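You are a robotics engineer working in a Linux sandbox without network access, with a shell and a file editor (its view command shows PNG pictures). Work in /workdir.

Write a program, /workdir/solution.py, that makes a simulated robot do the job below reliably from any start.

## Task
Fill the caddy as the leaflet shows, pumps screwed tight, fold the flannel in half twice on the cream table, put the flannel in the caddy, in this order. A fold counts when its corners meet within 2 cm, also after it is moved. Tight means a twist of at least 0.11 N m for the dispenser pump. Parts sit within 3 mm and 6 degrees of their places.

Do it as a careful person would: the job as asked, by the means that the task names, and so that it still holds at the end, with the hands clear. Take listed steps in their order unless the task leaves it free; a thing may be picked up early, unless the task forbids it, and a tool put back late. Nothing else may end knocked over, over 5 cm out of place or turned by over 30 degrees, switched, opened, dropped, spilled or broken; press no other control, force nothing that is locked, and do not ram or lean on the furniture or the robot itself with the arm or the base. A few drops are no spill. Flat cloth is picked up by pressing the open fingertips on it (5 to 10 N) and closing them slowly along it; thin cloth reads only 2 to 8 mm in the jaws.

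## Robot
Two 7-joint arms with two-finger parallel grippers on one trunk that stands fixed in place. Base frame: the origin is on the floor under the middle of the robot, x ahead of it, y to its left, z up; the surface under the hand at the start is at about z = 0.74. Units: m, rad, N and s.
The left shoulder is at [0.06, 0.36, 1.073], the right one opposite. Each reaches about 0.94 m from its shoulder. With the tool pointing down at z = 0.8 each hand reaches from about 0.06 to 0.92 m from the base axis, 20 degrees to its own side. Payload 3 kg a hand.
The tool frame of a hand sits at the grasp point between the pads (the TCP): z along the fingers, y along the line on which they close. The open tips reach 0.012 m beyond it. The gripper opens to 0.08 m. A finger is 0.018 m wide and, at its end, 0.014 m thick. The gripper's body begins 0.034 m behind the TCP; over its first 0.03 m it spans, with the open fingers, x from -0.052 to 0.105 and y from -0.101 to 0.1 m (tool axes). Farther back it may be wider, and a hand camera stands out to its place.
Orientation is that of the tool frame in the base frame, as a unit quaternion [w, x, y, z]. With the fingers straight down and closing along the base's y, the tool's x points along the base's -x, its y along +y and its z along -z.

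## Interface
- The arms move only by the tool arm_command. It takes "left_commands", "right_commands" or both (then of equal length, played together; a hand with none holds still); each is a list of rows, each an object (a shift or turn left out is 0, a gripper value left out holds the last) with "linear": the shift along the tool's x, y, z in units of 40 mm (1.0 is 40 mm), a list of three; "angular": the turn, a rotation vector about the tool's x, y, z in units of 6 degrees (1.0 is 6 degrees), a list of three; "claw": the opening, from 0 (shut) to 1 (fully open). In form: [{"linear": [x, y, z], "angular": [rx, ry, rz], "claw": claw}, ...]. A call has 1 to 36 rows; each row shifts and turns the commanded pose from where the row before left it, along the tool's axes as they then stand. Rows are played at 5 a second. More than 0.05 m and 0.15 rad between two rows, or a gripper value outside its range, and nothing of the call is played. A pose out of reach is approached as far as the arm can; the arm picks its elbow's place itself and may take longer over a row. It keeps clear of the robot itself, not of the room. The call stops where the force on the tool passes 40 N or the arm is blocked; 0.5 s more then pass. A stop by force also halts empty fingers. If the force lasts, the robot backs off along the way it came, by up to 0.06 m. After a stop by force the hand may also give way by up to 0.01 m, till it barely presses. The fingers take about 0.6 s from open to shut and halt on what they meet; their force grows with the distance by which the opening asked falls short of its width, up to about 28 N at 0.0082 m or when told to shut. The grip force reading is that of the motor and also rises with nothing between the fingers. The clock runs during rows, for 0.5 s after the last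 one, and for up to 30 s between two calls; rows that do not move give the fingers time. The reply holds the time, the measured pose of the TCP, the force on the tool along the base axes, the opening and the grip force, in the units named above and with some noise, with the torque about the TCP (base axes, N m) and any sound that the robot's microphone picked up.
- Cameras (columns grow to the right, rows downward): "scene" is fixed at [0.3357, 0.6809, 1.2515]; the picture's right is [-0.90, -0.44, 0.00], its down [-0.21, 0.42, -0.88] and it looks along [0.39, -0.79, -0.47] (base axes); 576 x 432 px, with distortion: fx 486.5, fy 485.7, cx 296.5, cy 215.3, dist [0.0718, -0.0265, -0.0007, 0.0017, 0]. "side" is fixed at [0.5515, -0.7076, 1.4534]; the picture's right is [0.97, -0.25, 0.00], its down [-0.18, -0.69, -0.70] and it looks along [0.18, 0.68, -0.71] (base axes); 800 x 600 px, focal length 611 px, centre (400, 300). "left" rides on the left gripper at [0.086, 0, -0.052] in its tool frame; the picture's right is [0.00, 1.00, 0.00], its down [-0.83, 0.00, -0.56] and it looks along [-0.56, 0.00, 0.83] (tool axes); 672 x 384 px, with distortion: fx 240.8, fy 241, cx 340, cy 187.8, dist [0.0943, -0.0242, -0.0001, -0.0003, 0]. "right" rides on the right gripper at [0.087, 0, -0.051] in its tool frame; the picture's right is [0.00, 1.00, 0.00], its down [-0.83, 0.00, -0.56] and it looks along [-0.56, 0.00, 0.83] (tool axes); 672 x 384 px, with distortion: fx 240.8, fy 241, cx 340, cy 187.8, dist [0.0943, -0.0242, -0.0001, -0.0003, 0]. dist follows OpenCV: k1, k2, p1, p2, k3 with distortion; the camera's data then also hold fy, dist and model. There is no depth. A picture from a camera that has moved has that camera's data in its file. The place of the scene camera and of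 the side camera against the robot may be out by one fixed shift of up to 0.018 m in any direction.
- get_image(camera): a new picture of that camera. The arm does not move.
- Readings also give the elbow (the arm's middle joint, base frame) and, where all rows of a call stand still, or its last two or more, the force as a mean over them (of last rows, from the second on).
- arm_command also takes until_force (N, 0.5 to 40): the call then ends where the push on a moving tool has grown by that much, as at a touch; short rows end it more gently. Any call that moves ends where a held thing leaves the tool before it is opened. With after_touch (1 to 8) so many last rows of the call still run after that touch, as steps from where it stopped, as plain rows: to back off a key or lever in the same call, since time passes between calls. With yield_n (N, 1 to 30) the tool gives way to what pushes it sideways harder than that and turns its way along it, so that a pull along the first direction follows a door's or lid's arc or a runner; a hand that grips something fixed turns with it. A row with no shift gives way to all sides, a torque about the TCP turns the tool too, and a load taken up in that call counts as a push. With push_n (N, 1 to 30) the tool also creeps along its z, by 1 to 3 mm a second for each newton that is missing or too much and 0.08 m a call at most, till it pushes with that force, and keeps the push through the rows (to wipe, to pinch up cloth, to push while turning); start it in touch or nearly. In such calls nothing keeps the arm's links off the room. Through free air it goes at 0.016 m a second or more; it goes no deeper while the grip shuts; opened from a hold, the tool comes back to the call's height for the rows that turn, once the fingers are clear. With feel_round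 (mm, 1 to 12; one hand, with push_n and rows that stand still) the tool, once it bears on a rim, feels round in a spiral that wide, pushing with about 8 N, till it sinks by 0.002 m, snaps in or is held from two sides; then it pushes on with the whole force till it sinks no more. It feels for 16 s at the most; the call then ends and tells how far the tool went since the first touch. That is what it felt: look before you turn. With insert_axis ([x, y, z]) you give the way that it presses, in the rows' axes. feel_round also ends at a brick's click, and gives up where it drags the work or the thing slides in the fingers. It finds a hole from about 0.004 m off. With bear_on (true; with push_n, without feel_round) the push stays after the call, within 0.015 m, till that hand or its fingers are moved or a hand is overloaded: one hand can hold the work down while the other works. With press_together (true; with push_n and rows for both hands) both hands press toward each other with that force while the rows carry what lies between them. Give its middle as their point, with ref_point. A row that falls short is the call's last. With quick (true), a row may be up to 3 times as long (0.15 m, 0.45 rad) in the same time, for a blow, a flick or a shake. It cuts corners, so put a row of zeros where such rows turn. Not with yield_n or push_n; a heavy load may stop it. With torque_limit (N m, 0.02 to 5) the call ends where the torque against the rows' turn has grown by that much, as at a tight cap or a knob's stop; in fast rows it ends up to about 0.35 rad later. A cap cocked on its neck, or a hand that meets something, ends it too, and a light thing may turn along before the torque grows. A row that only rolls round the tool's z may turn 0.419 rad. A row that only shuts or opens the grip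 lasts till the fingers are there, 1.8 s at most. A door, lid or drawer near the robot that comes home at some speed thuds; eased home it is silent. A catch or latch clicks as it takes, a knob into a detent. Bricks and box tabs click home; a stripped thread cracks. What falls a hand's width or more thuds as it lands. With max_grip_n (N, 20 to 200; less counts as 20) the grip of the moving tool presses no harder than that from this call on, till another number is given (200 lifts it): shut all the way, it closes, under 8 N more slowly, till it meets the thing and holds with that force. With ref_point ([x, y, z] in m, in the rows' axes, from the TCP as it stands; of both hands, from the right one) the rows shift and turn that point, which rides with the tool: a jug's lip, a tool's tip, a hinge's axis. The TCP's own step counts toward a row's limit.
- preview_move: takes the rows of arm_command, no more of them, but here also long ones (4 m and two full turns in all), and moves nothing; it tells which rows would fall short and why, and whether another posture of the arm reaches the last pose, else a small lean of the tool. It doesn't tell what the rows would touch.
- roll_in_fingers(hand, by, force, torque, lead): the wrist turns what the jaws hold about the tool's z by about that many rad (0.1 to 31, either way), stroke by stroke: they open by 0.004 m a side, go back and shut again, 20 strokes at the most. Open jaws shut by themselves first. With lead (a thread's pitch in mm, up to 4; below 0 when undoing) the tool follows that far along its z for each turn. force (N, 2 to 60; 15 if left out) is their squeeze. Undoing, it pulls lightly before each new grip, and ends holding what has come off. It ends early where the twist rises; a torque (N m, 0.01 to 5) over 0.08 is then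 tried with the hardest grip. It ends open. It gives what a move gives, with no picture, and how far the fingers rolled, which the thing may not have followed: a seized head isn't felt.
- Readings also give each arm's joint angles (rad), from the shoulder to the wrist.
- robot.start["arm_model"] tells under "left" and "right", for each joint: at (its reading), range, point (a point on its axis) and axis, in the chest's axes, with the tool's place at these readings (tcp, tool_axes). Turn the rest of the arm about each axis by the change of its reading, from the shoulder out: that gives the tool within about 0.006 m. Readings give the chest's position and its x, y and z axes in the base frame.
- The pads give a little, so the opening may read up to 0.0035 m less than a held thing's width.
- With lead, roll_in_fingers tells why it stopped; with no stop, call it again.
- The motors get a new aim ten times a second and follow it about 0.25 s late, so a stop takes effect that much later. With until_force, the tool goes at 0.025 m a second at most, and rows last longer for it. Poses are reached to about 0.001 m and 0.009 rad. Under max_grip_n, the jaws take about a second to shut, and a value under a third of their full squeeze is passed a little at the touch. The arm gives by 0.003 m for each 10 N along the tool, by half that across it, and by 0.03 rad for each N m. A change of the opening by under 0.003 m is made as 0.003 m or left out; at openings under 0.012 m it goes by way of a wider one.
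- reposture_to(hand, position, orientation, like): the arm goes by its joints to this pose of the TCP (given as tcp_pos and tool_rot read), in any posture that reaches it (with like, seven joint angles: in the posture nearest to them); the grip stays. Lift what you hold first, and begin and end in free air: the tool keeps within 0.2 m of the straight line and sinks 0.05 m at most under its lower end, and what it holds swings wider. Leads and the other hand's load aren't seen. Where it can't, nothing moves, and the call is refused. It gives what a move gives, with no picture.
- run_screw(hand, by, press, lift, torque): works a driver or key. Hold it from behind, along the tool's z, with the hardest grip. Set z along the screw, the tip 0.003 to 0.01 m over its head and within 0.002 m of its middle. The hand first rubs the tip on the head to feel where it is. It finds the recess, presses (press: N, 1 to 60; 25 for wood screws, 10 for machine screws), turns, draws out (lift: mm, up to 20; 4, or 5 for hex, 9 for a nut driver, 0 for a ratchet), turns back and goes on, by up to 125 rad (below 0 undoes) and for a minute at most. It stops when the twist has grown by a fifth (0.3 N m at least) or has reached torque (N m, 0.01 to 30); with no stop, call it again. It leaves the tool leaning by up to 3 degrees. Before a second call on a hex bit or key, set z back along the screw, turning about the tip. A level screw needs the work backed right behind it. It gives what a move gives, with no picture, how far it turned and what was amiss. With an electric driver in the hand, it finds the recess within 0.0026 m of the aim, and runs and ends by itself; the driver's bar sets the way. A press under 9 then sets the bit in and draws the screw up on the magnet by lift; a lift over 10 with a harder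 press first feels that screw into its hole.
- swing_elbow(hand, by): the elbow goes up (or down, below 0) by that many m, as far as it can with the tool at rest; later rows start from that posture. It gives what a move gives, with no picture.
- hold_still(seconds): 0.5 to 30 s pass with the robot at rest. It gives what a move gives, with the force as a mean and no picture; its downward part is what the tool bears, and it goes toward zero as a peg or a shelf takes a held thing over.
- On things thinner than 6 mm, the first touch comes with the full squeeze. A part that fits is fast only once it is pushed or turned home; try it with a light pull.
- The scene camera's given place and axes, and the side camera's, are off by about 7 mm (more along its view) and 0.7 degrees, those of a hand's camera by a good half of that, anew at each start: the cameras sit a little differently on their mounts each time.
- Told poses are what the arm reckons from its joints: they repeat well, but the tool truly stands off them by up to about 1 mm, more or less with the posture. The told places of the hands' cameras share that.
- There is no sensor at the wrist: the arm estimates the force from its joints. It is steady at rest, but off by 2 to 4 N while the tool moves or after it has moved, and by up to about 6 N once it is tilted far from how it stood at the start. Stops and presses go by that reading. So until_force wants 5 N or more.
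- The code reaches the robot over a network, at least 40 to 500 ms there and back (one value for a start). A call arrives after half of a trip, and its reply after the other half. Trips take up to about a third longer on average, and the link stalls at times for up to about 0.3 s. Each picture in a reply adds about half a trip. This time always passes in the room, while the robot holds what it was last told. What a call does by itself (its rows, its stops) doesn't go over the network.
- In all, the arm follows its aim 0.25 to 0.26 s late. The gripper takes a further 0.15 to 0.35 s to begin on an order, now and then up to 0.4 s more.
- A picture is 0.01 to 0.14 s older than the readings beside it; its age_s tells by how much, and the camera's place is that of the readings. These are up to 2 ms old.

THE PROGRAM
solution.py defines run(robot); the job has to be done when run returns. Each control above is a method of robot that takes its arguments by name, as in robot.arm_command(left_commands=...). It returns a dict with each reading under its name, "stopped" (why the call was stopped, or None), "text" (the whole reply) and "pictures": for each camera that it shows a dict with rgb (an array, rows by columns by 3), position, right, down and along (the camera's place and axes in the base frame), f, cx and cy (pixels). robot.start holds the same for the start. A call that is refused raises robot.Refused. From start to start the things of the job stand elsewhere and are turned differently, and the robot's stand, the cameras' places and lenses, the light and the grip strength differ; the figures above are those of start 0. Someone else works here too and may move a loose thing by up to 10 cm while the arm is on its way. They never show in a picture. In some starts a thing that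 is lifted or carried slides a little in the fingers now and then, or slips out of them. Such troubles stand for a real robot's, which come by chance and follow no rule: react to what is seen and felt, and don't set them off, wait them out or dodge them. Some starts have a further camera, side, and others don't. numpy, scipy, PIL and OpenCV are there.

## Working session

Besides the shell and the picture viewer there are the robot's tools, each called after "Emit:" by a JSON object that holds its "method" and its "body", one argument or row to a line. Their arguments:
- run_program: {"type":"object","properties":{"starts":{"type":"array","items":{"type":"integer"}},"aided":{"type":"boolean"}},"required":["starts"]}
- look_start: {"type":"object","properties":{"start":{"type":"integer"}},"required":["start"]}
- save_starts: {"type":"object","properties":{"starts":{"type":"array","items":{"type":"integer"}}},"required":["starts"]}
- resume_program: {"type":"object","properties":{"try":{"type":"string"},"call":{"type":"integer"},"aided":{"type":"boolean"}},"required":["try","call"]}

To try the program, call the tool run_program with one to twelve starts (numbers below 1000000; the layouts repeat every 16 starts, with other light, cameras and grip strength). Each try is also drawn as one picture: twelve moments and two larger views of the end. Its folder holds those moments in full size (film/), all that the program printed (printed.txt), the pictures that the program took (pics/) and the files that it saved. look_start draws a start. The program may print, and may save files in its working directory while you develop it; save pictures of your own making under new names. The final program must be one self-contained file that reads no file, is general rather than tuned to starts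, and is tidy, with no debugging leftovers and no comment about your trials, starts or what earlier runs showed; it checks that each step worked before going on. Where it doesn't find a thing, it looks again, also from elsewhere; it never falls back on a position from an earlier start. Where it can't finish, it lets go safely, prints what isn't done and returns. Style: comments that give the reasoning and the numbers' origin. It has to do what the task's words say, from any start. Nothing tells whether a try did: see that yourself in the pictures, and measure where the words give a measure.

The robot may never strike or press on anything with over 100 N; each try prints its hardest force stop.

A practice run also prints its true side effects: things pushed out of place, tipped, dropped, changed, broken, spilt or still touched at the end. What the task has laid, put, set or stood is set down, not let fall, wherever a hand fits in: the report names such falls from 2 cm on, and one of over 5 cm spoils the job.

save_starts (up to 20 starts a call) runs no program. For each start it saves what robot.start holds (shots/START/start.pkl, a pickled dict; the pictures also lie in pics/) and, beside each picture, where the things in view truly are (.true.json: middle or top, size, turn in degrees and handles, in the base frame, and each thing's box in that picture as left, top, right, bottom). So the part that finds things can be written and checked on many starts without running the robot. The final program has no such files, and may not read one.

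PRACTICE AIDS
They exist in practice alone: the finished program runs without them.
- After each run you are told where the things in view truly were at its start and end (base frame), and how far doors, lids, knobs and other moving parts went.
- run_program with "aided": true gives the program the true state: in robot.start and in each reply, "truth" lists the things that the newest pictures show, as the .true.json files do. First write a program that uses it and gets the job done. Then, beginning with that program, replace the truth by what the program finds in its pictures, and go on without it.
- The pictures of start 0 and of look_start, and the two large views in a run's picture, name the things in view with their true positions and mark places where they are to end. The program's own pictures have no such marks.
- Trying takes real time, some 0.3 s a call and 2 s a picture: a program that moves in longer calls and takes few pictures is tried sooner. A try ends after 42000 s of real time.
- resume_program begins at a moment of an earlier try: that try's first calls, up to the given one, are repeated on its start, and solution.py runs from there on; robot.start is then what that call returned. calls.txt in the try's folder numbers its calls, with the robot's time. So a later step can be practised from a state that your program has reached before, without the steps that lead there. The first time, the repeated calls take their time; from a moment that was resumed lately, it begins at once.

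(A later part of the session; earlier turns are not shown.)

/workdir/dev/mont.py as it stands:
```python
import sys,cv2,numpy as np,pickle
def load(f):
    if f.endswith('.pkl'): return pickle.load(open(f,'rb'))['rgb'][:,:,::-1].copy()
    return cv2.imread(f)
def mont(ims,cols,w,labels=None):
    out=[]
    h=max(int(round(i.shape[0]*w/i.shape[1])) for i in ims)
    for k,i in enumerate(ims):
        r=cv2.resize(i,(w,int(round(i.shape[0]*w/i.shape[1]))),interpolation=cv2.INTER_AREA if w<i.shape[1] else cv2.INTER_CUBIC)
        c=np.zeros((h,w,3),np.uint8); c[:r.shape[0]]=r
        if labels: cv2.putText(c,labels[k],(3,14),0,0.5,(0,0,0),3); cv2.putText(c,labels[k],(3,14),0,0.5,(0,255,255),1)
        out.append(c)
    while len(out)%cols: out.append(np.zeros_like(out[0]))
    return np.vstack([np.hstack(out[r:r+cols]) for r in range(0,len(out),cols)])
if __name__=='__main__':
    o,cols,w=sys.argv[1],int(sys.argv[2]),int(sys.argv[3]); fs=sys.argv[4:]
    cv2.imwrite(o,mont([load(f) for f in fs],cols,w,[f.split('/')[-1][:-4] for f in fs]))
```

```bash
cd /workdir; cat src/45_outline.py src/60_scene.py src/67_sliding.py
```

```text
# ---------------------------------------------------------------------------------------------
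# The flannel's outline
# ---------------------------------------------------------------------------------------------
SIDE, LAYER = 0.277, 0.006      # the flannel's side and thickness, as measured
PITCH = 0.002                   # the spacing of an outline's points


class Outline:
    """The flannel's border on the table: points running anticlockwise, and which were really seen."""

    def __init__(self, shot, height=LAYER):
        found = blobs(grown(grown(shot.mask('pink'), 1), -1) & shot.table_mask(0.08), 400)
        if not found:
            raise Trouble('the flannel is not in view')
        uv = max(cv2.findContours(found[0].astype(np.uint8), cv2.RETR_EXTERNAL, cv2.CHAIN_APPROX_NONE)[0], key=len)[:, 0]
        seen = shot.inside(uv) & ~grown(shot.fingers, 3)[uv[:, 1], uv[:, 0]]
        uv = sum(np.roll(uv, k, axis=0) for k in range(-2, 3)) / 5
        low, high = (shot.on_level(uv, z)[:, :2] for z in (TABLE, TABLE + height))
        if cv2.contourArea(low.astype(np.float32), oriented=True) < 0:
            low, high, seen = low[::-1], high[::-1], seen[::-1]
        # Of a side that faces the camera the foot is seen against the table, else the upper edge.
        along = np.roll(low, -4, axis=0) - np.roll(low, 4, axis=0)
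        facing = (along[:, ::-1] * [1, -1] * (shot.camera.xy - low)).sum(1) > 0
        points = np.where(facing[:, None], low, high)
        way = np.r_[0, np.cumsum(np.linalg.norm(np.diff(points, axis=0), axis=1))]
        picks = np.searchsorted(way, np.arange(0, way[-1], PITCH))
        self.points, self.seen = points[picks], seen[picks]
        moments = cv2.moments(self.points.astype(np.float32) * 1000)
        self.area = moments['m00'] / 1e6
        self.middle = np.array([moments['m10'], moments['m01']]) / max(moments['m00'], 1e-6) / 1000
        _, sides, self.yaw = cv2.minAreaRect(self.points.astype(np.float32) * 1000)
        self.sides = np.sort(sides) / 1000

    def stretch(self, start, first, last):
        """The points from `first` to `last` m along the border from the point with index `start`."""
        return self.points[(start + np.arange(round(first / PITCH), round(last / PITCH) + 1)) % len(self.points)]

    def farthest(self, angle):
        """The index of the point that lies farthest toward this heading."""
        return int(np.argmax(np.where(self.seen, self.points @ towards(angle), -np.inf)))

    def tips(self):
        """The border's points (index, angle, heading inward) where it bends by 55 degrees or more."""
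        arms = [np.roll(self.points, k, axis=0) - self.points for k in (-15, 15)]
        ahead, behind = (np.degrees(np.arctan2(arm[:, 1], arm[:, 0])) for arm in arms)
        angles = np.where(self.seen, (behind - ahead) % 360, 360.0)
        sharpest = angles == np.min([np.roll(angles, k) for k in range(-15, 16)], axis=0)
        found = np.flatnonzero(sharpest & (angles > 35) & (angles < 125))
        return [(k, angles[k], ahead[k] + angles[k] / 2) for k in found]

    def corner(self, angle, reach=0.05):
        """The corner toward this heading, where the lines of its two hems cross, and how far the
        border is from being such a square corner (m)."""
        start = self.farthest(angle)
        lines, fault = [], 0.0
        for run in (self.stretch(start, -reach, -0.008), self.stretch(start, 0.008, reach)):
            normal = np.linalg.svd(run - run.mean(0))[2][1]
            lines.append((normal, normal @ run.mean(0)))
            fault = max(fault, np.abs((run - run.mean(0)) @ normal).max())
        skew = abs(lines[0][0] @ lines[1][0])
        if skew > 0.6:
            return self.points[start], reach
        crossing = np.linalg.solve(*map(np.array, zip(*lines)))
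        fault = max(fault, dist(crossing, self.points[start]) - 0.002, skew * reach / 2)
        return (crossing if fault < 0.006 else self.points[start]), fault

    def bow(self, first, last):
        """How far the border between two of its points strays from the straight line."""
        run = self.stretch(first, 0.0, (last - first) % len(self.points) * PITCH)
        return float(np.abs((run - run[0]) @ towards(heading(run[-1] - run[0]) + 90)).max())

    def edge_point(self, corner, direction, distance, outward):
        """The border's outermost point about so far from a corner along an edge."""
        offsets = self.points[self.seen] - corner
        near = offsets[np.abs(offsets @ direction - distance) < 0.015]
        if not len(near):
            raise Trouble("the flannel's edge is not in view")
        return corner + direction * distance + outward * (near @ outward).max()


def lower_corner(shot, toward_crease, inward):
    """From a hand that holds a flap: the lower layer's corner on its side.

    The lower hem's foot is seen on the table. The flap's side stands in the upright plane through
    that line, so sight lines are cut with the plane and only those near the table are kept.
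    """
    outline = Outline(shot, 0.0)
    u, v = towards(toward_crease), towards(inward)
    points = outline.points[outline.seen]
    corner = points[np.argmin(points @ (u + 3 * v))]
    along, across = (points - corner) @ u, (points - corner) @ v
    foot = (along > 0.02) & (along < 0.1) & (np.abs(across) < 0.025)
    if foot.sum() < 20:
        raise Trouble('the lower hem is not in view')
    slope, offset = np.polyfit(along[foot], across[foot], 1)
    u, v = unit(u + slope * v), unit(v - slope * u)
    eye = shot.camera.xy
    share = ((corner - eye) @ v + offset) / np.maximum((points - eye) @ v, 1e-3)
    cut = eye + (points - eye) * share[:, None]
    low = np.abs((shot.camera.p[2] - TABLE) * (1 - share)) < 0.008
    return u * np.min((cut @ u)[low], initial=corner @ u + 0.02) + v * (corner @ v + offset)


# ---------------------------------------------------------------------------------------------
# Keeping track of the caddy and its parts
# ---------------------------------------------------------------------------------------------
# Spots to look at when a thing's place is unknown; together they cover what the right hand reaches.
SEARCH = [(0.66, -0.08), (0.66, -0.27), (0.66, -0.46), (0.82, -0.25), (0.8, -0.48), (0.78, 0.05)]
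LEAFLET_X = 0.95      # the leaflet, printed in the parts' colours, stands farther off than this
ON_END, ON_SIDE, ON_FACE = np.eye(3), rotation([0, math.pi / 2, 0]), rotation([math.pi / 2, 0, 0])
# How each may rest on a flat top. A fallen pump rolls on its collar till the spout touches.
ATTITUDES = {SOAP: (ON_END, ON_SIDE, ON_FACE), WASH: (ON_END, ON_SIDE), LOTION: (ON_END, ON_SIDE), HOLDER: (ON_END,),
             PUMP: (ON_SIDE @ yawed(27), ON_SIDE @ yawed(153))}
REST = {'left': Pose([0.5, 0.36, 1.03], tool()), 'right': Pose([0.5, -0.33, 1.03], tool(30))}


def upside_down(body):
    return Pose(UP * body.size[2], ON_FACE @ ON_FACE)


class Scene:
    """The rigid things, as last seen by the right hand's camera."""

    def __init__(self, hand):
        self.hand = hand
        self.things = [Thing(body) for body in (CADDY, SOAP, WASH, LOTION, HOLDER, PUMP, PUMP)]
        self.caddy, self.soap, self.wash, self.lotion, self.holder, *self.pumps = self.things
        self.home = None        # where the caddy stood before the robot moved it
        self.load = []          # what has been put in the caddy
        self.heaps = []         # the flannel, as something to keep clear of

    def known(self, *but):
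        return [thing for thing in self.things if thing.pose is not None and thing not in but]

    def loose(self):
        return self.known(*self.load)

    def riders(self):
        """The caddy and all that stands in it."""
        return [thing for thing in self.known() if self.caddy.under(thing.middle)]

    def shift_caddy(self, pose):
        shift = pose @ self.caddy.pose.inverse()
        for thing in self.riders():
            thing.pose = pose if thing is self.caddy else shift @ thing.pose

    def room(self, points, *but):
        """How near these points come to the table or to a thing on it."""
        middle = points.mean(0)
        return min([points[:, 2].min() - TABLE] + [thing.gap(points) for thing in self.known(*but) + self.heaps
                                                   if dist(middle[:2], thing.middle[:2]) < 0.35])

    def view(self, xy, yaw, distance=0.3):
        """Look at a spot from 30 degrees off the vertical: from straight above, gloss hides colours."""
        for tilt in range(30, 60, 5):
            pose = self.hand.overhead(viewpoint(at(xy, TABLE + 0.04), self.hand.outward(xy) + yaw, tilt, distance))
            if dist(pose.points(EYE)[:2], xy) < (distance + 0.03) * math.sin(math.radians(tilt)):
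                break
        self.hand.travel(pose)
        return self.hand.look()

    def best_fit(self, thing, starts, shots, freedoms=(ON_TABLE,)):
        """Take the best of the poses to which these starts lead, if edges and colour bear it out."""
        others, best = self.known(thing), (0.0, None)
        for start, ways in itertools.product(starts, freedoms):
            pose, share = align(thing.body, start, shots, others, ways=ways)
            colour = agreement(thing.body, pose, shots, others)
            # A fit that is free to tilt always does a little better, so it has to do clearly better.
            score = share + colour - 0.15 * (ways == ANY_WAY)
            # Gloss may hide most of the colour of a thing whose edges show just where it is known to be.
            expected = thing.pose is not None and dist(thing.middle, pose.points(thing.body.middle)) < 0.008
            if (share > 0.5 and colour > 0.4 or expected and share > 0.75 and colour > 0.0) and score > best[0]:
                best = score, pose
        thing.pose = best[1] or thing.pose
        return best[1] is not None

    def confirm(self, thing, shots):
        """Whether the thing is still about where it was; its pose is refined."""
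        return self.best_fit(thing, [thing.pose], shots)

    def spot(self, thing, shots):
        """Search these pictures for the thing. A part seen before may have fallen and lean on something."""
        body, others = thing.body, self.known(thing)
        starts = [thing.pose] * (thing.pose is not None)
        freedoms = (ON_TABLE, ANY_WAY) if starts and body.grips and thing not in self.load else (ON_TABLE,)
        for shot in shots:
            if body is CADDY:
                starts.append(spot_caddy(shot, others)[0])
                continue
            free = shot.mask(body.colour) & shot.table_mask(0.03 if body is not HOLDER else 0.0)
            for other in others:
                if other.body.colour == body.colour:
                    free &= ~grown(shot.outline(other.pose.points(other.body.coloured)), 3)
            for blob in blobs(grown(free, 1), 120)[:3]:
                starts += [pose for pose in self.guess(shot, body, blob) if pose.p[0] < LEAFLET_X]
        return self.best_fit(thing, starts, shots, freedoms)

    def guess(self, shot, body, blob):
        """How the body may rest where this blob shows: on the table, in the caddy; a pump in a hole too."""
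        in_caddy = self.caddy.under(shot.on_level(np.argwhere(blob).mean(0)[::-1], TABLE + RIM))
        found = guesses(shot, body, blob, ATTITUDES[body], TABLE + FLOOR * in_caddy)
        for collar in (HOLDER.size[2], FLOOR + LOOSE) if body is PUMP else ():
            found += guesses(shot, body, blob, [ON_END], TABLE + collar - TUBE)
        return found

    def locate(self, thing):
        """Find the thing in two pictures from different sides: where it was, else anywhere."""
        for xy in ([] if thing.pose is None else [thing.middle[:2]]) + SEARCH:
            for _ in range(2):
                if not self.spot(thing, [self.view(xy, yaw) for yaw in (-35, 35)]):
                    break
                if dist(thing.middle[:2], xy) < 0.12:
                    if thing in (self.wash, self.lotion) and not thing.upright:
                        self.find_neck(thing)
                    return
                xy = thing.middle[:2]
        raise Trouble(f'the {thing.body.name} was not found')

    def find_neck(self, bottle):
        """A lying bottle's edges fit both ways round; a look across it shows which end has the neck."""
        body, xy = bottle.body, bottle.middle[:2]
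        shot = self.view(xy, wrap(heading(bottle.pose.R[:, 2]) + 90 - self.hand.outward(xy), 180))
        neck = Body('neck', body.colour, body.prisms[1:])
        bottle.pose = max(bottle.pose, bottle.pose @ upside_down(body),
                          key=lambda pose: agreement(neck, pose, [shot], self.known(bottle)))

    def relocate(self, thing):
        """Locate a thing anew. What stands in the caddy has moved with it."""
        before = thing.pose
        self.locate(thing)
        if thing is self.caddy:
            thing.pose, seen = before, thing.pose
            self.shift_caddy(seen)

    def missing(self, shot):
        """The things in whose place this picture shows bare table."""
        return [thing for thing in self.known() if agreement(thing.body, thing.pose, [shot], self.known(thing)) < -0.3]

    def calibrate(self):
        """Find the caddy and, from three sides of it, how the hand's camera truly sits on its mount."""
        hand, caddy = self.hand, self.caddy
        for xy in sorted(SEARCH, reverse=True):
            start, share = spot_caddy(self.view(xy, 0), [])
            if share > 0.3:
                shots = []
                for yaw in (70, 0, -70):
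                    hand.travel(viewpoint(start.points(CADDY.middle), yaw, 30, 0.28))
                    shots.append(hand.look())
                for pose in (start, start.turned(180)):
                    caddy.pose, share = align(CADDY, pose, shots, mount=hand.mount, reaches=(12, 8, 5, 3, 2.5, 2.5))
                    if share > 0.75:
                        self.home = caddy.pose
                        return
        raise Trouble('the caddy was not found')

    def survey(self):
        """Find all the parts: first along the table's near edge, then each one that is missing."""
        for xy in SEARCH[:3]:
            shots = [self.view(xy, yaw) for yaw in (-35, 35)]
            for thing in self.things:
                if thing.pose is None and self.spot(thing, shots) and dist(thing.middle[:2], xy) > 0.14:
                    thing.pose = None
        for thing in self.things:
            if thing.pose is None:
                self.locate(thing)

    def calibrate_by_caddy(self, hand):
        """The other camera's mount, from the caddy, whose place is known by now."""
        for _ in range(3):
            self.hand.travel(Pose([0.45, -0.5, 1.05], tool()))
            shots = []
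            for roll in (45, 0, -45):
                hand.travel(hand.overhead(viewpoint(self.caddy.middle, -50, 50, 0.44, roll)))
                shots.append(hand.look())
            hand.travel(REST[hand.name])
            if align(CADDY, self.caddy.pose, shots, self.known(self.caddy), ways=(), mount=hand.mount,
                     reaches=(9, 6, 4, 2.5, 2.5))[1] > 0.6:
                return
            hand.mount[:] = 0.0
            self.locate(self.caddy)
        raise Trouble('the two cameras do not agree on the caddy')


# ---------------------------------------------------------------------------------------------
# Planning slides. A pump is screwed with the fingers straight down, and the far pocket stands
# beyond that reach. So the caddy is slid nearer by one of its walls, and afterwards slid back.
# ---------------------------------------------------------------------------------------------
WALL_GRIP = 0.024       # the TCP's height on the caddy's wall: the tips stay 6 mm above its floor
WALL_OPENING = 0.024
MOST_PRYING = 0.03      # kg m: friction on more than this pries open pads 18 mm wide that press with 20 N
NEW_GRIP = 0.25         # taking hold anew takes as long as sliding so far
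POCKETS = Pose.standing(POCKET_X, 0.0, 0.0, 0.0)
# Steps to the neighbours on the grid, and knight's moves: a grip allows only some 25 degrees of direction.
STEPS = ([step for step in itertools.product((-1, 0, 1), repeat=3) if any(step)]
         + [(x, y, 0) for x, y in itertools.product((-2, -1, 1, 2), repeat=2) if abs(x) != abs(y)])


class SlideSearch:
    """A search over a grid of the caddy's poses: its middle pocket's place (20 mm) and its yaw (10 degrees)."""

    def __init__(self, scene):
        self.scene, self.start = scene, scene.caddy.pose
        self.riders = scene.riders()
        self.walls = CADDY.skin[CADDY.skin[:, 2] > RIM / 2]
        # The leaflet stands just behind the caddy, up to 6 degrees askew. Past LEAFLET_X the caddy
        # keeps in front of any such line that clears where it has stood.
        stood = np.vstack([pose.points(self.walls) for pose in (scene.home, self.start)])
        self.ys = np.arange(TOP[2], TOP[3], 0.01)
        lines = stood[:, 0] + 0.005 - 0.1 * np.abs(self.ys[:, None] - stood[:, 1])
        self.backs = np.maximum(lines.max(1), LEAFLET_X)
        # A bound that it has passed already must not keep it from setting off.
        self.leeway = np.maximum(self.overstep(self.start) + 0.001, 0.0)

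    def wall_grips(self):
        """Grips on the caddy's walls, in its own frame, that have room beside what stands in it."""
        spots = ([((x, -0.095), 90) for x in (-0.04, 0.0, 0.05)] + [((0.127, y), 0) for y in (-0.06, 0.0, 0.06)]
                 + [((x, y), 0) for x in (-0.1255, -0.0672) for y in (-POCKET_Y, POCKET_Y)])
        grips = [Pose(at(xy, WALL_GRIP + abs(lean) * 1e-4), tool(across + side, lean))
                 for lean, (xy, across), side in itertools.product((0, 15, -15, 30, -30), spots, (-90, 90))]
        return [grip for grip in grips if all(
            thing.gap((self.start @ grip).points(gripper(WALL_OPENING)) + UP * above) > LEAST_ROOM
            for thing in self.riders for above in (0.0, HOVER / 2, HOVER))]

    @functools.lru_cache(maxsize=4096)
    def pose(self, node):
        return (self.start @ POCKETS).shifted(at(node, 0.0) * 0.02).turned(10 * node[2]) @ POCKETS.inverse()

    def overstep(self, pose):
        """How far the caddy passes each bound there: the leaflet, the table's edge, the search's range, a thing."""
        points, home = pose.points(self.walls), self.scene.home
        return np.array([(points[:, 0] - np.interp(points[:, 1], self.ys, self.backs)).max(),
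                         TOP[0] - 0.02 - points[:, 0].min(), abs(pose.p[1] - home.p[1] - 0.06) - 0.22,
                         math.radians(pose.angle_to(home) - 65) * 0.1, GOOD_ROOM - self.scene.room(points, *self.riders)])

    @functools.lru_cache(maxsize=4096)
    def free(self, node):
        return np.all(self.overstep(self.pose(node)) < self.leeway)

    def holds(self, node, grip):
        pose = self.pose(node) @ grip
        return (self.scene.hand.reaches(pose) and self.scene.hand.reaches(pose.shifted(UP * HOVER))
                and self.scene.room(pose.points(gripper(WALL_OPENING)), *self.riders) > 2 * LEAST_ROOM)

    @functools.lru_cache(maxsize=4096)
    def steps(self, turns, grip):
        """The steps from this yaw on which the table's friction doesn't pry the grip open, with their effort.

        The caddy weighs about 0.3 kg and each part 0.15 kg; the weight is spread about 0.09 m round
        its centre. Friction is shared between shift and turn in the ratio of the two.
        """
        load = 0.15 * sum(thing.body not in (CADDY, PUMP) for thing in self.riders)
        centre, spread, found = POCKETS.p * load / (0.3 + load), 0.09, []
        for x, y, turn in STEPS:
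            shift = self.pose((0, 0, turns)).local(self.pose((x, y, turns + turn)).points(centre)) - centre
            arc = spread * math.radians(10 * turn)
            way = math.hypot(np.linalg.norm(shift), arc)
            prying = (0.3 + load) * abs(spread * arc + np.cross(centre - grip.p, shift)[2]) / way
            found += [((x, y, turn), way * (1 + prying / MOST_PRYING / 2))] * int(prying < MOST_PRYING)
        return found

    def routes(self, penalty):
        """Lists of legs (grip, poses), by rising effort plus penalty(last pose), both in m."""
        grips, queue, done, order = self.wall_grips(), [], set(), itertools.count()

        def push(effort, node, grip, path):
            if (node, grip) not in done:
                heapq.heappush(queue, (effort, next(order), node, grip, path))

        push(0.0, (0, 0, 0), None, [])
        while queue and queue[0][0] < math.inf:
            effort, _, node, grip, path = heapq.heappop(queue)
            if node is None:
                yield [(grip, [self.pose(node) for _, node in leg]) for grip, leg in itertools.groupby(path, lambda s: s[0])]
            elif (node, grip) not in done:
                done.add((node, grip))
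                if grip is None:
                    push(effort + penalty(self.pose(node)), None, None, path)
                    for grip in grips:
                        push(effort + NEW_GRIP + tilt_of(grip) / 300, node, grip, path)
                elif self.free(node) and self.holds(node, grip):
                    push(effort, node, None, path)
                    for step, cost in self.steps(node[2], grip):
                        after = tuple(a + b for a, b in zip(node, step))
                        if max(map(abs, step)) < 2 or self.free(tuple(np.add(node, after) / 2)):
                            push(effort + cost, after, grip, path + [(grip, after)])
```

```bash
cd /workdir; cat /tmp/t9.py; echo ------; cat /tmp/ik.py; echo -----; cat /tmp/v2.py; echo ----; cat off.py; cat /tmp/ed1.py; ./py /tmp/t9.py 032 | head -80
```

```text
from off import *
import re
rows=[]
for b in sys.argv[1:]:
  for d in runs(b):
    L=open(d+'/log.txt').read()
    f=re.findall(r'^fold cloth (\[\[.*\]\])',L,re.M)
    if not f: continue
    o=np.argsort(-np.array(eval(f[-1]))[:,2])
    st=[np.array(eval(m)) for m in re.findall(r'STATE \S+ (\[\[.*\]\]) z',L)]
    for i,part in enumerate(L.split('CARRY ')[1:]):
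        def g(t):
            m=re.findall(t+r' cloth (\[\[.*\]\])',part)
            if not m: return None
            c=np.array(eval(m[0]))[o]; return (c[:3]-c[3])*1000
        F=lambda v:' '.join('%3d'%x for x in np.round(v))
        w=re.findall(r'pinched (\S+)',part); s='%s/%-3s %d w%s before %s'%(b,d[23:],i,w and w[0][3:],F(st[i][:,0]))
        if g('laid') is not None:
            th=math.radians(45 if "'up'" in part else 28); v=g('laid'); s+=' | in jaws '+F(v[:,0]*math.sin(th)-v[:,2]*math.cos(th))
        if len(st)>i+1: s+=' | dx %s | dy %s'%(F((st[i+1]-st[i])[:,0]),F((st[i+1]-st[i])[:,1]))
        rows.append((' '.join(str(v) for v in eval(part.split('\n')[0]).values()),s))
for r in sorted(rows): print(r[0].ljust(16),r[1])
------
from off import *
from scipy.optimize import least_squares
st=pickle.load(open('/workdir/shots/0/start.pkl','rb'))
def model(h):
    m=st['arm_model'][h]; return m
def fk(h,q,all=False):
    m=model(h); T=Pose([0,0,0],np.eye(3)); pts=[]
    for a,p,ax,qq in zip(m['at'],m['point'],m['axis'],q):
        R=rotation(np.array(ax)*(qq-a)); p=np.array(p); pts.append(T.points(p)+st['chest position']); T=T@Pose(p-R@p,R)
    P=(T@Pose(m['tcp'],np.array(m['tool_axes']).T)).shifted(np.array(st['chest position']))
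    return (P,pts) if all else P
def ik(h,pose,q0,margin=0.03):
    rg=np.array(model(h)['range']); q0=np.clip(q0,rg[:,0]+margin+1e-3,rg[:,1]-margin-1e-3)
    f=lambda q:np.r_[(fk(h,q).p-pose.p)*100,rotvec(fk(h,q).R.T@pose.R)*30,(q-q0)*0.01]
    r=least_squares(f,q0,bounds=(rg[:,0]+margin,rg[:,1]-margin)); return r.x,np.linalg.norm(r.fun[:6])
if __name__=='__main__':
  print(np.array(model('right')['range']).T, np.array(model('left')['range']).T)
  for h,side in(('right',-1),('right',1),('left',1),('left',-1)):
    for y in (0.04,):
      q=np.array(model(h)['at'])
      for th in (0,15,30,45,60,70,80,90):
        q,e=ik(h,jaw([0.55,y],0.755,0,side,th),q); print(h,side,y,th,q,'%.2f'%e,fk(h,q,1)[1][3])
  q=np.array(model('right')['at'])
  for th in (0,30,45,60,70):
        q,e=ik('right',jaw([0.76,-0.3],0.82,0,-1,th),q); print(th,q,'%.2f'%e)
-----
from off import *
ims=[];lab=[]
for spec in sys.argv[2:]:
    k,tags=spec.split(':')
    for t in tags.split(','):
        f=f'/workdir/runs/{sys.argv[1]}_start{k}/shot_{t}.pkl'
        if not os.path.exists(f): continue
        ims.append(bgr(load(f))[:,100:580]); lab.append(f'{k} {t}')
save(ims,4,400,lab)
----
import re
def sub(f,a,b,n=1):
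    s=open('/workdir/src/'+f).read(); assert s.count(a)>=1,(f,a); assert n!=1 or s.count(a)==1,(f,a,s.count(a)); open('/workdir/src/'+f,'w').write(s.replace(a,b))
def cut(f,a,b,new):
    s=open('/workdir/src/'+f).read(); i=s.index(a); j=s.index(b,i) if b else len(s); open('/workdir/src/'+f,'w').write(s[:i]+new+s[j:])
60 low 0.0       032/32  0 w09 before  13   7  13 | in jaws   3   1  11 | dx   5  10   8 | dy   0   1   0
60 low 0.04      032/48  0 w097 before   5  10   6 | in jaws -14  -1   3
60 tip 0.0       032/0   1 w088 before  24  24  13 | in jaws  17  22  13 | dx  15  13   7 | dy  -1  -2   0
60 tip 0.0       032/36  0 w096 before   2   5   4 | in jaws  -6   1   4 | dx  10  10   7 | dy   1  -1   1
60 tip 0.04      032/52  0 w09 before   6   9   7 | in jaws  -1   6   5 | dx  14  11   3 | dy  -8  -6  -3
60 up 0.0        032/37  0 w088 before   8  16   7 | in jaws  -1  12   4
60 up 0.04       032/20  1 w088 before  24  26  17 | in jaws  11  20  16 | dx   0   5   0 | dy   4   4   3
60 up 0.04       032/53  0 w09 before   5   9  11 | in jaws  -3   5   8
90 low 0.0       032/0   0 w097 before   6   9   6 | in jaws   8  14   9 | dx  18  15   7 | dy   1   3   3
90 low 0.0       032/21  1 w086 before  16  23  14 | in jaws  12  25  16 | dx  20  19   6 | dy   3   0   2
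90 low 0.04      032/16  0 w096 before   3   9   8 | in jaws   5  12   8 | dx  21  18  13 | dy   1   0   0
90 tip 0.0       032/32  1 w085 before  18  17  21 | in jaws  10  18  18 | dx  28  29  19 | dy  -5  -4  -4
90 tip 0.0       032/4   0 w102 before   5   7   8 | in jaws  10  15  12 | dx  23  21  11 | dy  -7  -6  -4
90 tip 0.04      032/20  0 w092 before   5   7   9 | in jaws   5  11  10 | dx  19  19   8 | dy   4   4   2
90 up 0.0        032/36  1 w088 before  12  15  11 | in jaws   8  13   8 | dx  12  11   6 | dy  -2  -3  -1
90 up 0.0        032/5   0 w09 before   5   9   6 | in jaws   7  14  11
90 up 0.04       032/21  0 w094 before   3  11   9 | in jaws   3  11   9 | dx  13  12   5 | dy   5   6   6
90 up 0.04       032/52  1 w092 before  20  20  10 | in jaws  14  18  11 | dx   6   8   4 | dy  -4  -4  -1cat: off.py: No such file or directory
```

```bash
cd /workdir; cat py; ls dev; cat dev/off.py | head -60; sed -n 1,80p dev/simcloth.py; cat /tmp/both.sh
```

```text
#!/bin/bash
cd /workdir; PYTHONPATH=$PYTHONPATH:/workdir/dev exec python3 "$@"
cal.py
cam.py
e1.py
e10.py
e11.py
e12.py
e13.py
e14.py
e15.py
e16.py
e17.py
e17a.py
e2.py
e3.py
e4.py
e5.py
e6.py
e7.py
e8.py
e9.py
fake.py
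lib0.py
mont.py
mounts.pkl
off.py
plan.py
pumpfit.py
r1.py
r2.py
r3.py
shrink.py
sim.py
simcloth.py
simfall.py
simrect.py
spy.py
tab.py
top.py
tops.py
import sys,glob,pickle,os,time; sys.path.insert(0,'/workdir/dev')
for f in sorted(glob.glob('/workdir/src/[0-9]*.py')): exec(compile(open(f).read(),f,'exec'))
from mont import mont
np.set_printoptions(precision=2,suppress=True,linewidth=200)
def load(f,mount=np.zeros(6)):
    d=pickle.load(open(f,'rb')); r=d['readings']; h=d['cam']; q=r[h+'_tool_rot']
    s=Shot(d,Pose(r[h+'_tcp_pos'],Rotation.from_quat(list(q[1:])+[q[0]]).as_matrix()),r[h+'_grip_width'],mount); s.raw=d; return s
def runs(n): return sorted(glob.glob(f'/workdir/runs/{n}_start*'),key=lambda d:int(d.split('start')[1]))
def bgr(s): return s.rgb[:,:,::-1].astype(np.uint8).copy()
COL={'wood':(0,128,255),'pink':(180,105,255),'purple':(160,0,128),'blue':(255,0,0),'green':(0,200,0),'black':(0,0,0),'cream':(255,255,255)}
def seg(s):
    im=np.full(s.size+(3,),128,np.uint8)
    for k,c in COL.items(): im[s.mask(k)]=c
    im[s.fingers]=bgr(s)[s.fingers]; return im
def save(ims,cols,w,labels=None): cv2.imwrite('/workdir/v/a.png',mont(ims,cols,w,labels))
MOUNTS=pickle.load(open('/workdir/dev/mounts.pkl','rb')) if os.path.exists('/workdir/dev/mounts.pkl') else {}
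def cload(f):
    k=int(f.split('_start')[1].split('/')[0]); s=load(f)
    if k in MOUNTS: s.remount(MOUNTS[k][s.raw['cam']])
    return s
def draw(s,fits,scale=3,crop=None,pad=25,others=()):
    im=cv2.resize(bgr(s),None,fx=scale,fy=scale,interpolation=cv2.INTER_CUBIC); U=[]
    for body,pose in fits:
        loc,n,ch=edge_points(s,body,pose,others); uv=s.project(pose.points(loc)); U.append(s.project(pose.points(body.corners)))
        for u in uv: cv2.circle(im,tuple(np.round(((u+0.5)*scale-0.5)*4).astype(int)),4,(0,0,255),-1,cv2.LINE_AA,2)
    if crop:
        U=np.vstack(U); c=(U.min(0)+U.max(0))/2; r=np.ptp(U,axis=0).max()/2+pad; r=min(r,190); c=np.clip(c,r,np.array(s.size[::-1])-r)
        im=im[int((c[1]-r)*scale):int((c[1]+r)*scale),int((c[0]-r)*scale):int((c[0]+r)*scale)]
    return im
from sim import *
import off
d='/workdir/runs/011_start%s/'%sys.argv[1]; M=pickle.load(open(d+'mounts.pkl','rb'))
seq=iter('heap heap heap brought a0hl a0hr spread0 bhl bhr halfl halfr nearl nearr fold1 chl arc2 fold2 fold2 dhr end'.split())
def look(h):
    t=next(seq); s=load(d+f'shot_{t}.pkl',M[h.name]); assert s.raw['cam']==h.name,t
    print(t,'pose diff',(h.pose.p-s.hand.p)*1000,round(h.pose.angle_to(s.hand),1)); return s
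Hand.look=look
k=int(sys.argv[1])%16; st=Stub(k); A=st.A=Arms(st); sc=st.sc=Scene(A.right); st.sliding=True; st.w=0.007
sc.caddy.pose=layout(k)[0]; sc.lotion.pose=sc.caddy.pose@Pose.standing(POCKET_X,POCKET_Y,0,FLOOR); sc.load=[sc.lotion]
F=Folding(A,sc); F.keep_clear(F.overview()); print(sc.room(np.array([[0.77,0.28,0.76]])),sc.room(np.array([[0.77,0.0,0.76]])))
F.fold(); F.lay_in_tray(); F.check_in_tray(); print(st.notes,st.s['time'])
#!/bin/bash
cd /workdir; f=${3:-dev/sim.py}
./py $f "range($1,$2,2)" > /tmp/s0.txt 2>&1 & ./py $f "range($1+1,$2,2)" > /tmp/s1.txt 2>&1; wait; sort -n /tmp/s0.txt /tmp/s1.txt
```

```bash
cd /workdir; cat src/65_planning.py src/70_filling.py
```

```text
# ---------------------------------------------------------------------------------------------
# Planning grasps and ways
# ---------------------------------------------------------------------------------------------
HOVER = 0.05            # a grasp is approached from this far above, after a last look
LEAST_ROOM = 0.003      # about twice the error with which things are seen
GOOD_ROOM = 0.012
UPRIGHT_REACH = 0.77    # from the shoulder, with the fingers straight down and 12 mm to spare

Plan = collections.namedtuple('Plan', 'cost held width opening goal')


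def tilt_of(pose):
    return math.degrees(math.acos(np.clip(-pose.R[2, 2], -1, 1)))


def along(start, poses):
    """Poses along a route, some 15 mm or 6 degrees apart."""
    for end in poses:
        count = math.ceil(max(dist(start.p, end.p) / 0.015, start.angle_to(end) / 6, 1))
        yield from (start.between(end, k / count) for k in range(1, count + 1))
        start = end


def grasps(thing, most_lean):
    """Ways to take a thing with the pads flat on it: (pose of the hand, width between the pads)."""
    body, R = thing.body, thing.pose.R
    if body is PUMP:
        # The fingers keep off the spout of a standing pump, and take a lying one across its axis.
        ways = ([(heading(R[:, 0]) + turn, COLLAR) for turn in (0, -30, 30)] if thing.upright
                else [(heading(R[:, 2]) + 90, COLLAR)])
    else:
        ways = [(heading(R[:, k]), body.size[k]) for k in range(3) if abs(R[2, k]) < 0.2 and body.size[k] < 0.065]
    for (across, width), side, height in itertools.product(ways, (-90, 90), body.grips):
        p = thing.pose.points(UP * height) if width < 0.05 else thing.middle
        levels = [max(p[2], TABLE + TIP + 0.007)]
        if body is not PUMP and not thing.upright:
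            # Taken by the top of its sides, it leaves the fingertips above the caddy's rim.
            levels.append(max(levels[0], thing.pose.points(body.prisms[0].corners)[:, 2].max() - 0.005))
        for z, lean in itertools.product(levels, range(-most_lean, most_lean + 1, 10)):
            yield Pose(at(p, z), tool(across + side, lean)), width


def alike(body, pose):
    """All the poses in which the body takes up the same space as in this one."""
    flips = [Pose([0, 0, 0], ON_END)] + [upside_down(body)] * (body is SOAP)
    return [pose.turned(yaw) @ flip for yaw in np.arange(0, 360, body.symmetry) for flip in flips]


class Planner:
    """Tries out poses of the right hand against its reach and against the scene."""

    def __init__(self, scene):
        self.scene, self.hand = scene, scene.hand

    def room_at(self, pose, opening, *but):
        """The least room round the hand on its way down to a pose; none if that is out of reach."""
        steps = [pose.shifted(UP * HOVER * k) for k in (0, 0.5, 1, 1.6)]
        if tilt_of(pose) > 62 or not all(map(self.hand.reaches, steps)):
            return 0.0
        return min(self.scene.room(step.points(gripper(opening)), *but) for step in steps)

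    def transfer(self, thing, goals, most_lean):
        """The best way to bring a thing to one of the goals, or None: upright, roomy, with little turning."""
        plans = []
        for grasp, width in grasps(thing, most_lean):
            held = grasp.inverse() @ thing.pose
            room, opening = max((min(self.room_at(grasp, width + play, thing), GOOD_ROOM) + play / 5, width + play)
                                for play in (0.01, 0.016, 0.024))
            room -= (opening - width) / 5
            for goal in goals if room > LEAST_ROOM else ():
                put = goal @ held.inverse()
                least = min(room, self.room_at(put, width + 0.01, thing))
                if least > LEAST_ROOM:
                    twists = self.hand.twist(grasp), self.hand.twist(put)
                    cost = (tilt_of(grasp) + 1.5 * tilt_of(put) + 0.1 * np.abs(twists).sum()
                            + 3000 * (GOOD_ROOM - least) + 1000 * dist(held.points(thing.body.middle), 0.0))
                    plans.append(Plan(cost, held, width, opening, goal))
        return min(plans, key=lambda plan: plan.cost, default=None)

    def carry(self, thing, held, start, end):
        """The lowest route from one pose of the hand to another on which it and its load pass freely."""
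        points = np.vstack([gripper(0.05), held.points(thing.body.skin)])
        for z in np.arange(max(start.p[2], end.p[2]), TABLE + 0.3, 0.008):
            route = [start.raised_to(z)] + self.hand.route(start.raised_to(z), end.raised_to(z))
            if all(self.scene.room(pose.points(points), thing) > 0.008 for pose in along(route[0], route)):
                return route + [end]
        raise Trouble(f'there is no way for the {thing.body.name}')

    def set_aside(self, thing):
        """A way to stand a thing on the spot that is farthest from all else. For that the hand has to
        lean over a fallen thing's top; where it can't, the thing is first laid there, top sideways."""
        spots = [at(xy, TABLE + 0.02) for xy in itertools.product((0.62, 0.66, 0.7), np.arange(-0.6, 0.15, 0.03))
                 if dist(xy, self.hand.shoulder[:2]) < UPRIGHT_REACH - 0.03]
        others, R = self.scene.known(thing) + self.scene.heaps, thing.pose.R
        spot = max(spots, key=lambda p: min(other.gap(p[None]) for other in others))[:2]
        outward = self.hand.outward(spot)
        standing = [pose for turn in (0, 45, 90, 135) if thing.body is not PUMP
                    for pose in alike(thing.body, Pose.standing(*spot, outward + turn))]
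        lying = [resting(thing.body, yawed(outward + turn - heading(R[:, 2])) @ R, spot, TABLE)
                 for turn in (60, 90, 120, -60) if not thing.upright]
        return self.transfer(thing, standing, 60) or self.transfer(thing, lying, 60)

    def drag(self, thing):
        """The shortest stroke (from, to) of the shut fingertips on a fallen thing's top that draws it
        to where it can be set aside, or None."""
        body, start = thing.body, thing.pose
        axis = start.points(np.linspace(body.corners[:, 2].min(), body.corners[:, 2].max(), 20)[:, None] * UP)
        thickest = body.prisms[4 if body is PUMP else 0].corners
        top = at(start.points(thickest).mean(0), start.points(thickest)[:, 2].max() + TIP)
        least = min(self.scene.room(axis, thing), 0.01) - 0.001
        for length, angle in itertools.product((0.03, 0.06, 0.09), range(0, 360, 30)):
            shift = at(towards(angle) * length, 0.0)
            if (top + shift)[0] < TOP[0] + 0.03 or any(self.scene.room(axis + shift * share, thing) < least
                                                       for share in np.linspace(0, 1, 19)):
                continue
            poses = (Pose(top, tool(yaw, lean, self.hand.outward(top))) for lean in (0, 20, 40) for yaw in range(-90, 151, 30))
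            pose = next((pose for pose in poses if all(self.room_at(pose.shifted(shift * share), 0.0, thing) > LEAST_ROOM
                                                       for share in (0, 0.5, 1))), None)
            thing.pose = start.shifted(shift)
            helps = pose and self.set_aside(thing)
            thing.pose = start
            if helps:
                return pose, pose.shifted(shift)
        return None


# ---------------------------------------------------------------------------------------------
# Filling the caddy
# ---------------------------------------------------------------------------------------------
LEAD = 0.003                                      # the thread's pitch
THREAD = (LOOSE - TIGHT) / LEAD * 2 * math.pi     # rad: three whole turns, so the spout ends as it began
TWIST = 0.16                                      # N m: well over the 0.11 asked for; 0.2 may turn the whole caddy
PAST_SPOUT = 0.07                                 # an opening that clears the spout, whichever way it points
# Where a part lands on a rim, it is tried again so far beside (in the hand's axes).
PROBES = np.array([(0, 0), (0, 0), (2, 0), (-2, 0), (0, 2), (0, -2), (3.5, 0), (-3.5, 0)]) / 1000

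Load = collections.namedtuple('Load', 'thing held width origin')


def misfit(thing, place):
    """How far a thing is from a place: (m, degrees)."""
    return (dist(thing.middle, place.points(thing.body.middle)),
            min(thing.pose.angle_to(pose) for pose in alike(thing.body, place)))


class Filling:
    """The leaflet's steps, done by the right hand."""

    def __init__(self, arms, scene):
        self.arms, self.scene, self.hand = arms, scene, scene.hand
        self.planner = Planner(scene)
        self.carried = None       # the Load in the hand
        self.doubts = set()       # things to be located again after a trouble
        self.pockets = {scene.soap: 0.0, scene.wash: -POCKET_Y, scene.lotion: POCKET_Y}

    def pocket(self, part):
        return self.scene.caddy.pose @ Pose.standing(POCKET_X, self.pockets[part], 0.0, FLOOR)

    def neck(self, bottle, height):
        """A pump's place on a bottle. The leaflet has the spouts toward the caddy's front."""
        return Pose(bottle.pose.points(UP * height), self.scene.caddy.pose.R)

    def check(self, *things):
        """One look: these things must be where they were thought to be, and no other one gone."""
        scene, shot = self.scene, self.hand.look()
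        before = [thing.pose for thing in things]
        gone = [thing for thing, pose in zip(things, before)
                if not scene.confirm(thing, [shot]) or misfit(thing, pose)[0] > 0.008]
        for thing, pose in zip(things, before) if gone else ():
            thing.pose = pose
        gone += [thing for thing in scene.missing(shot) if not self.carried or thing is not self.carried.thing]
        if gone:
            self.doubts.update(gone)
            raise Trouble(f'the {gone[0].body.name} is not where it was')
        return shot

    def descend(self, pose, force):
        """Go down slowly, stopping at a touch. One stop may be the force estimate's own noise."""
        for _ in range(2):
            if self.hand.move(pose, speed=0.025, settle=1, until_force=force):
                return True
            if self.hand.pose.p[2] - pose.p[2] < 0.008:
                break
        return False

    def grasp(self, thing, held, opening, width):
        """Close the fingers on a thing so that it has the pose `held` in the hand."""
        hand = self.hand
        hand.travel((thing.pose @ held.inverse()).shifted(UP * HOVER), opening)
        self.check(thing)
        self.doubts.add(thing)
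        pose = thing.pose @ held.inverse()
        if not self.descend(pose, 8):
            self.doubts.update(self.scene.loose())
            raise Trouble(f'the hand met something on its way to the {thing.body.name}')
        hand.grip(0.0)
        if abs(hand.width - width) > 0.0045:
            hand.grip(opening)
            raise Trouble(f'the fingers missed the {thing.body.name}')
        # The pads centre the thing and square it; the hand's own small miss stays in the other two axes.
        return held.shifted(hand.pose.local(pose.p) * [1, 0, 1])

    def follow(self, arrived=True):
        """After a move with something in the hand: is it still there, and where is it now?"""
        thing = self.carried.thing
        thing.pose = self.hand.pose @ self.carried.held
        if self.hand.width < self.carried.width - 0.007 or 'left the tool' in (self.arms.stopped or ''):
            self.release(resting(thing.body, thing.pose.R, thing.middle[:2], TABLE))
            self.doubts.update(self.scene.loose())
            raise Trouble(f'the {thing.body.name} slipped out of the fingers')
        self.arms.insist(arrived)

    def refit_in_hand(self, shot, any_way):
        """Follow a slide in the fingers. One picture can't well tell sinking from other shifts, so
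        only sinking is looked for unless `any_way`; under 2.5 mm is within the fit's own error."""
        thing, held = self.carried[:2]
        fits = []
        for frame, ways, bonus in [(None, (2,), 0.2)] + [(self.hand.pose, IN_JAWS, 0.0)] * any_way:
            for sunk in (0.0, 0.006, 0.012):
                pose, share = align(thing.body, thing.pose.shifted(-UP * sunk), [shot], self.scene.known(thing),
                                    frame, ways, reaches=(10, 6, 4, 2.5))
                fits += [(share + bonus - 5 * sunk, pose)] * (share > 0.45)
        pose = max(fits, key=lambda fit: fit[0], default=(0, thing.pose))[1]
        if np.abs(pose.points(thing.body.corners) - thing.pose.points(thing.body.corners)).max() > 0.0025:
            seen = self.hand.pose.inverse() @ pose
            self.carried = self.carried._replace(held=seen.shifted([0.0, held.p[1] - seen.p[1], 0.0]))
            self.follow()

    def move_to(self, thing, plan, place, bases, depth):
        """Carry a thing to place(), which depends on the things `bases`, and lower it `depth` into there."""
        hand = self.hand
        variant = place().inverse() @ plan.goal
        self.carried = Load(thing, self.grasp(thing, plan.held, plan.opening, plan.width), plan.width, thing.pose)

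        def hand_pose(above):
            return (place() @ variant @ self.carried.held.inverse()).shifted(UP * above)

        route = self.planner.carry(thing, self.carried.held, hand.pose, hand_pose(depth + 0.014))
        self.follow(hand.move(route[0], speed=0.08))
        self.follow(hand.move(*route[1:], speed=0.14, turn=6, settle=2))
        for count, probe in enumerate(PROBES):
            self.refit_in_hand(self.check(*bases), any_way=count > 0)
            aside = at(towards(hand.pose.yaw) * probe[0] + towards(hand.pose.yaw + 90) * probe[1], 0.0)
            self.follow(hand.move(hand_pose(depth + 0.01).shifted(aside), speed=0.04, turn=3, settle=1))
            self.descend(hand_pose(-0.005).shifted(aside), 6)
            self.follow()
            if hand.pose.p[2] - hand_pose(0.0).p[2] < 0.009:
                return
            self.follow(hand.move(hand_pose(depth + 0.014), speed=0.06, settle=2))
        raise Trouble(f'the {thing.body.name} does not go into its place')

    def release(self, pose):
        """Let go of the load, which is taken to stand at this pose."""
        self.hand.grip(self.carried.width + 0.01)
        self.carried.thing.pose, self.carried = pose, None

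    def set_back(self):
        """Stand what is in the hand, if anything, where it came from."""
        if self.carried:
            thing, held, _, origin = self.carried
            pose = origin @ held.inverse()
            try:
                self.hand.move(*self.planner.carry(thing, held, self.hand.pose, pose.shifted(UP * 0.012)), speed=0.08)
                self.descend(pose.shifted(-UP * 0.004), 6)
            finally:
                self.release(origin)

    def recover(self):
        self.set_back()
        for thing in sorted(self.doubts, key=self.scene.things.index):
            self.scene.relocate(thing)
            self.doubts.remove(thing)

    def slide(self, grip, poses):
        """Slide the caddy over the table by one of its walls. Tells whether it was then seen at the end."""
        scene, hand = self.scene, self.hand
        self.grasp(scene.caddy, grip.inverse(), WALL_OPENING, 0.007)
        hand.move(*[(pose @ grip).raised_to(hand.pose.p[2]) for pose in poses], speed=0.07, turn=3, settle=1)
        reached = hand.pose @ grip.inverse()
        scene.shift_caddy(Pose.standing(*reached.xy, reached.yaw))
        hand.grip(WALL_OPENING)
        self.recover()
        return dist(scene.caddy.pose.p, poses[-1].p) < 0.008 and scene.caddy.pose.angle_to(poses[-1]) < 4

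    def bring_within_reach(self, part, works):
        """Slide the caddy to where works() holds and this part's pocket is in upright reach; if it
        can be, the pockets that take pumps too. Tells whether there was such a place."""
        scene, start = self.scene, self.scene.caddy.pose

        def beyond(pose):
            return np.array([max(dist(pose.points([POCKET_X, y, 0.0])[:2], self.hand.shoulder[:2]) - UPRIGHT_REACH, 0.0)
                             for y in (self.pockets[part], -POCKET_Y, POCKET_Y)])

        def penalty(pose):
            over = beyond(pose)
            return over @ [20, 3, 3] + NEW_GRIP * over.any() if over[0] < 0.6 * beyond(start)[0] else math.inf

        for legs in itertools.islice(SlideSearch(scene).routes(penalty), 12 if beyond(start)[0] else 0):
            scene.shift_caddy(legs[-1][1][-1])
            good = works()
            scene.shift_caddy(start)
            if good:
                all(self.slide(*leg) for leg in legs)
                return True
        return False

    def drag(self, thing):
        """Draw a fallen thing out from where the fingers can't get round it. Tells whether there was a way."""
        stroke = None if thing.upright else self.planner.drag(thing)
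        if stroke:
            self.hand.travel(stroke[0].shifted(UP * HOVER), 0.0)
            self.check(thing)
            self.doubts.update((self.scene.caddy, thing))
            self.descend(stroke[0].shifted(-UP * 0.008), 6)
            self.hand.move(stroke[1].raised_to(self.hand.pose.p[2]), speed=0.04, push_n=7)
            self.recover()
        return stroke is not None

    def set_aside(self, thing):
        """Move a loose part to a free spot, where it can be taken from any side, or at least toward that."""
        plan = self.planner.set_aside(thing)
        if plan:
            self.move_to(thing, plan, lambda: plan.goal, [], 0.0)
            self.release(plan.goal)
            self.recover()
        return plan is not None or self.drag(thing)

    def plan(self, thing, place, part):
        """A way to bring a thing to place(), which is over the pocket of `part`, with the fingers
        nearly upright; for that the caddy is brought nearer. Failing that the fingers lean more, or
        the thing itself or its neighbours are set aside. A pump taken so is gripped anew on its bottle."""
        def upright():
            return thing.upright and self.planner.transfer(thing, alike(thing.body, place()), 20 * (thing.body is not PUMP))

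        def leaning():
            if thing.body is PUMP:
                return self.planner.transfer(thing, [place().turned(yaw) for yaw in range(0, 360, 30)], 60)
            return self.planner.transfer(thing, alike(thing.body, place()), 40)

        movable = sorted((other for other in self.scene.loose() if other in self.pockets or not other.upright),
                         key=lambda other: dist(other.middle, thing.middle))
        for _ in range(8):
            plan = upright()
            if not plan and (self.bring_within_reach(part, upright) or self.bring_within_reach(part, leaning)):
                continue
            plan = plan or leaning()
            if plan:
                return plan
            moved = next(filter(self.set_aside, movable), None)
            if moved is None:
                break
            movable = [other for other in movable if other is not moved or not other.upright]
        raise Trouble(f'the {thing.body.name} cannot be taken where it is')

    def look_over(self, thing, place, *bases):
        """Lift the hand off a thing, and tell how far that is from place()."""
        self.hand.travel(self.hand.overhead(self.hand.pose))
        self.check(*bases, thing)
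        return misfit(thing, place())

    def put_in(self, part):
        def place():
            return self.pocket(part)

        for _ in range(3):
            if not part.upright:
                self.set_aside(part)
        off, turned = misfit(part, place())
        if off > 0.004 or turned > 8:
            self.move_to(part, self.plan(part, place, part), place, [self.scene.caddy], RIM - FLOOR)
            self.release(place())
            off, turned = self.look_over(part, place, self.scene.caddy)
        # The pocket's play is within the 3 mm and 6 degrees allowed; the rest is the look's own error.
        if off > 0.004 or turned > 8:
            raise Trouble(f'the {part.body.name} does not sit in its pocket')
        self.scene.load.append(part)
        self.doubts.clear()

    def screw(self, by, **options):
        """Roll the pump so far (rad), or till it is tight or off; one call lasts a minute at most.
        Returns how far that was, and whether the twist ended it."""
        rolled = 0.0
        for _ in range(3):
            reply = self.arms.call('roll_in_fingers', hand=self.hand.name, by=math.copysign(abs(by) - rolled, by),
                                   force=15, lead=math.copysign(LEAD * 1000, by), **options)
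            rolled += abs(reply['fingers rolled'])
            if self.arms.stopped or rolled > abs(by) - 0.5:
                break
        self.hand.grip(PAST_SPOUT)
        return rolled, 'twist' in (reply.get('stopped') or '')

    def straddle(self, pump, bottle):
        """Bring the open fingers round the collar of a pump that is on its bottle, square on the neck.
        It isn't lifted again, since its thread may have caught; the first strokes centre it."""
        def pose(above):
            height = np.clip(bottle.pose.local(pump.pose.p)[2], TIGHT, LOOSE) + PUMP.grips[0] + above
            outward = self.hand.outward(bottle.middle)
            return Pose(bottle.pose.points(UP * height), tool(outward + wrap(pump.pose.yaw + 90 - outward, 180)))

        for _ in range(3):
            if not self.hand.reaches(pose(HOVER)):
                self.bring_within_reach(bottle, lambda: True)
        self.hand.travel(pose(HOVER), PAST_SPOUT)
        self.check(self.scene.caddy, bottle)
        if not self.descend(pose(0.0), 8):
            self.doubts.update((self.scene.caddy, pump))
            raise Trouble('the hand met something on its way to the pump')

    def seen_down(self, pump, bottle):
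        """Lift the hand and look whether the pump has run down its thread; None if that can't be told."""
        self.hand.travel(self.hand.overhead(self.hand.pose))
        shot = retried(lambda: self.check(self.scene.caddy, bottle), self.recover, 2)
        starts = [self.neck(bottle, height).turned(yaw) for height in (TIGHT, LOOSE) for yaw in range(0, 360, 30)]
        if not self.scene.best_fit(pump, starts, [shot], [ON_THREAD]):
            return None
        return bottle.pose.local(pump.pose.p)[2] < (TIGHT + LOOSE) / 2

    def fit_pump(self, bottle):
        scene, hand = self.scene, self.hand
        pump = min((pump for pump in scene.pumps if pump not in scene.load),
                   key=lambda pump: (pump.pose.R[2, 2] < 0.9, dist(pump.middle, bottle.middle)))

        def place():
            return self.neck(bottle, LOOSE)

        if misfit(pump, place())[0] > 0.02:
            self.move_to(pump, self.plan(pump, place, bottle), place, [scene.caddy, bottle], TUBE)
            # The wrist rolls about its own axis, so it must stand square on the neck.
            if dist(hand.pose.p, place().points(UP * PUMP.grips[0])) > 0.0025 or tilt_of(hand.pose) > 2:
                self.release(Pose(place().p, pump.pose.R))
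        if not self.carried:
            self.straddle(pump, bottle)
        self.carried = None
        rolled, tight = self.screw(THREAD + 9, torque=TWIST)
        pump.pose = self.neck(bottle, TIGHT if tight else LOOSE)
        down = self.seen_down(pump, bottle)
        if not tight:
            raise Trouble('the pump did not come tight')
        if not (down or rolled > THREAD - 3):
            self.straddle(pump, bottle)
            self.screw(-THREAD)
            pump.pose = place()
            raise Trouble('the pump stuck on its thread')
        scene.load.append(pump)
        self.doubts.clear()

    def park(self, pockets, most_y, weight):
        """Slide the caddy till these pockets lie to the right of most_y, unless it stands well enough.
        If it can be, it stays well within the 5 cm and 30 degrees allowed, with its tray in upright reach."""
        home = self.scene.home

        def penalty(pose):
            intrusion = max(pose.points([POCKET_X, y, 0.0])[1] for y in pockets) - most_y
            beyond = dist(pose.points([TRAY_X, 0.0, 0.0])[:2], self.hand.shoulder[:2]) - UPRIGHT_REACH
            off, turned = dist(pose.p, home.p), pose.angle_to(home)
            return (np.maximum([intrusion, beyond, off - 0.03], 0.0) @ [weight, 12, 10]
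                    + 3 * off + turned / 150 + (off > 0.04 or turned > 18))

        for _ in range(4):
            if all(self.slide(*leg) for leg in next(SlideSearch(self.scene).routes(penalty))):
                break

    def make_room(self):
        """The flannel's right corners come to y = 0. The hand there needs 0.13 m beside them, a bottle 0.035 m."""
        self.park((-POCKET_Y, POCKET_Y), -0.165, 300)

    def put_back(self):
        """The folded flannel is taken farther left, and only the near bottle can be in the way of that."""
        self.park((-POCKET_Y,), -0.11, 15)
        caddy, home = self.scene.caddy.pose, self.scene.home
        if dist(caddy.p, home.p) > 0.048 or caddy.angle_to(home) > 28:
            print('The caddy could not be slid all the way back.')
```

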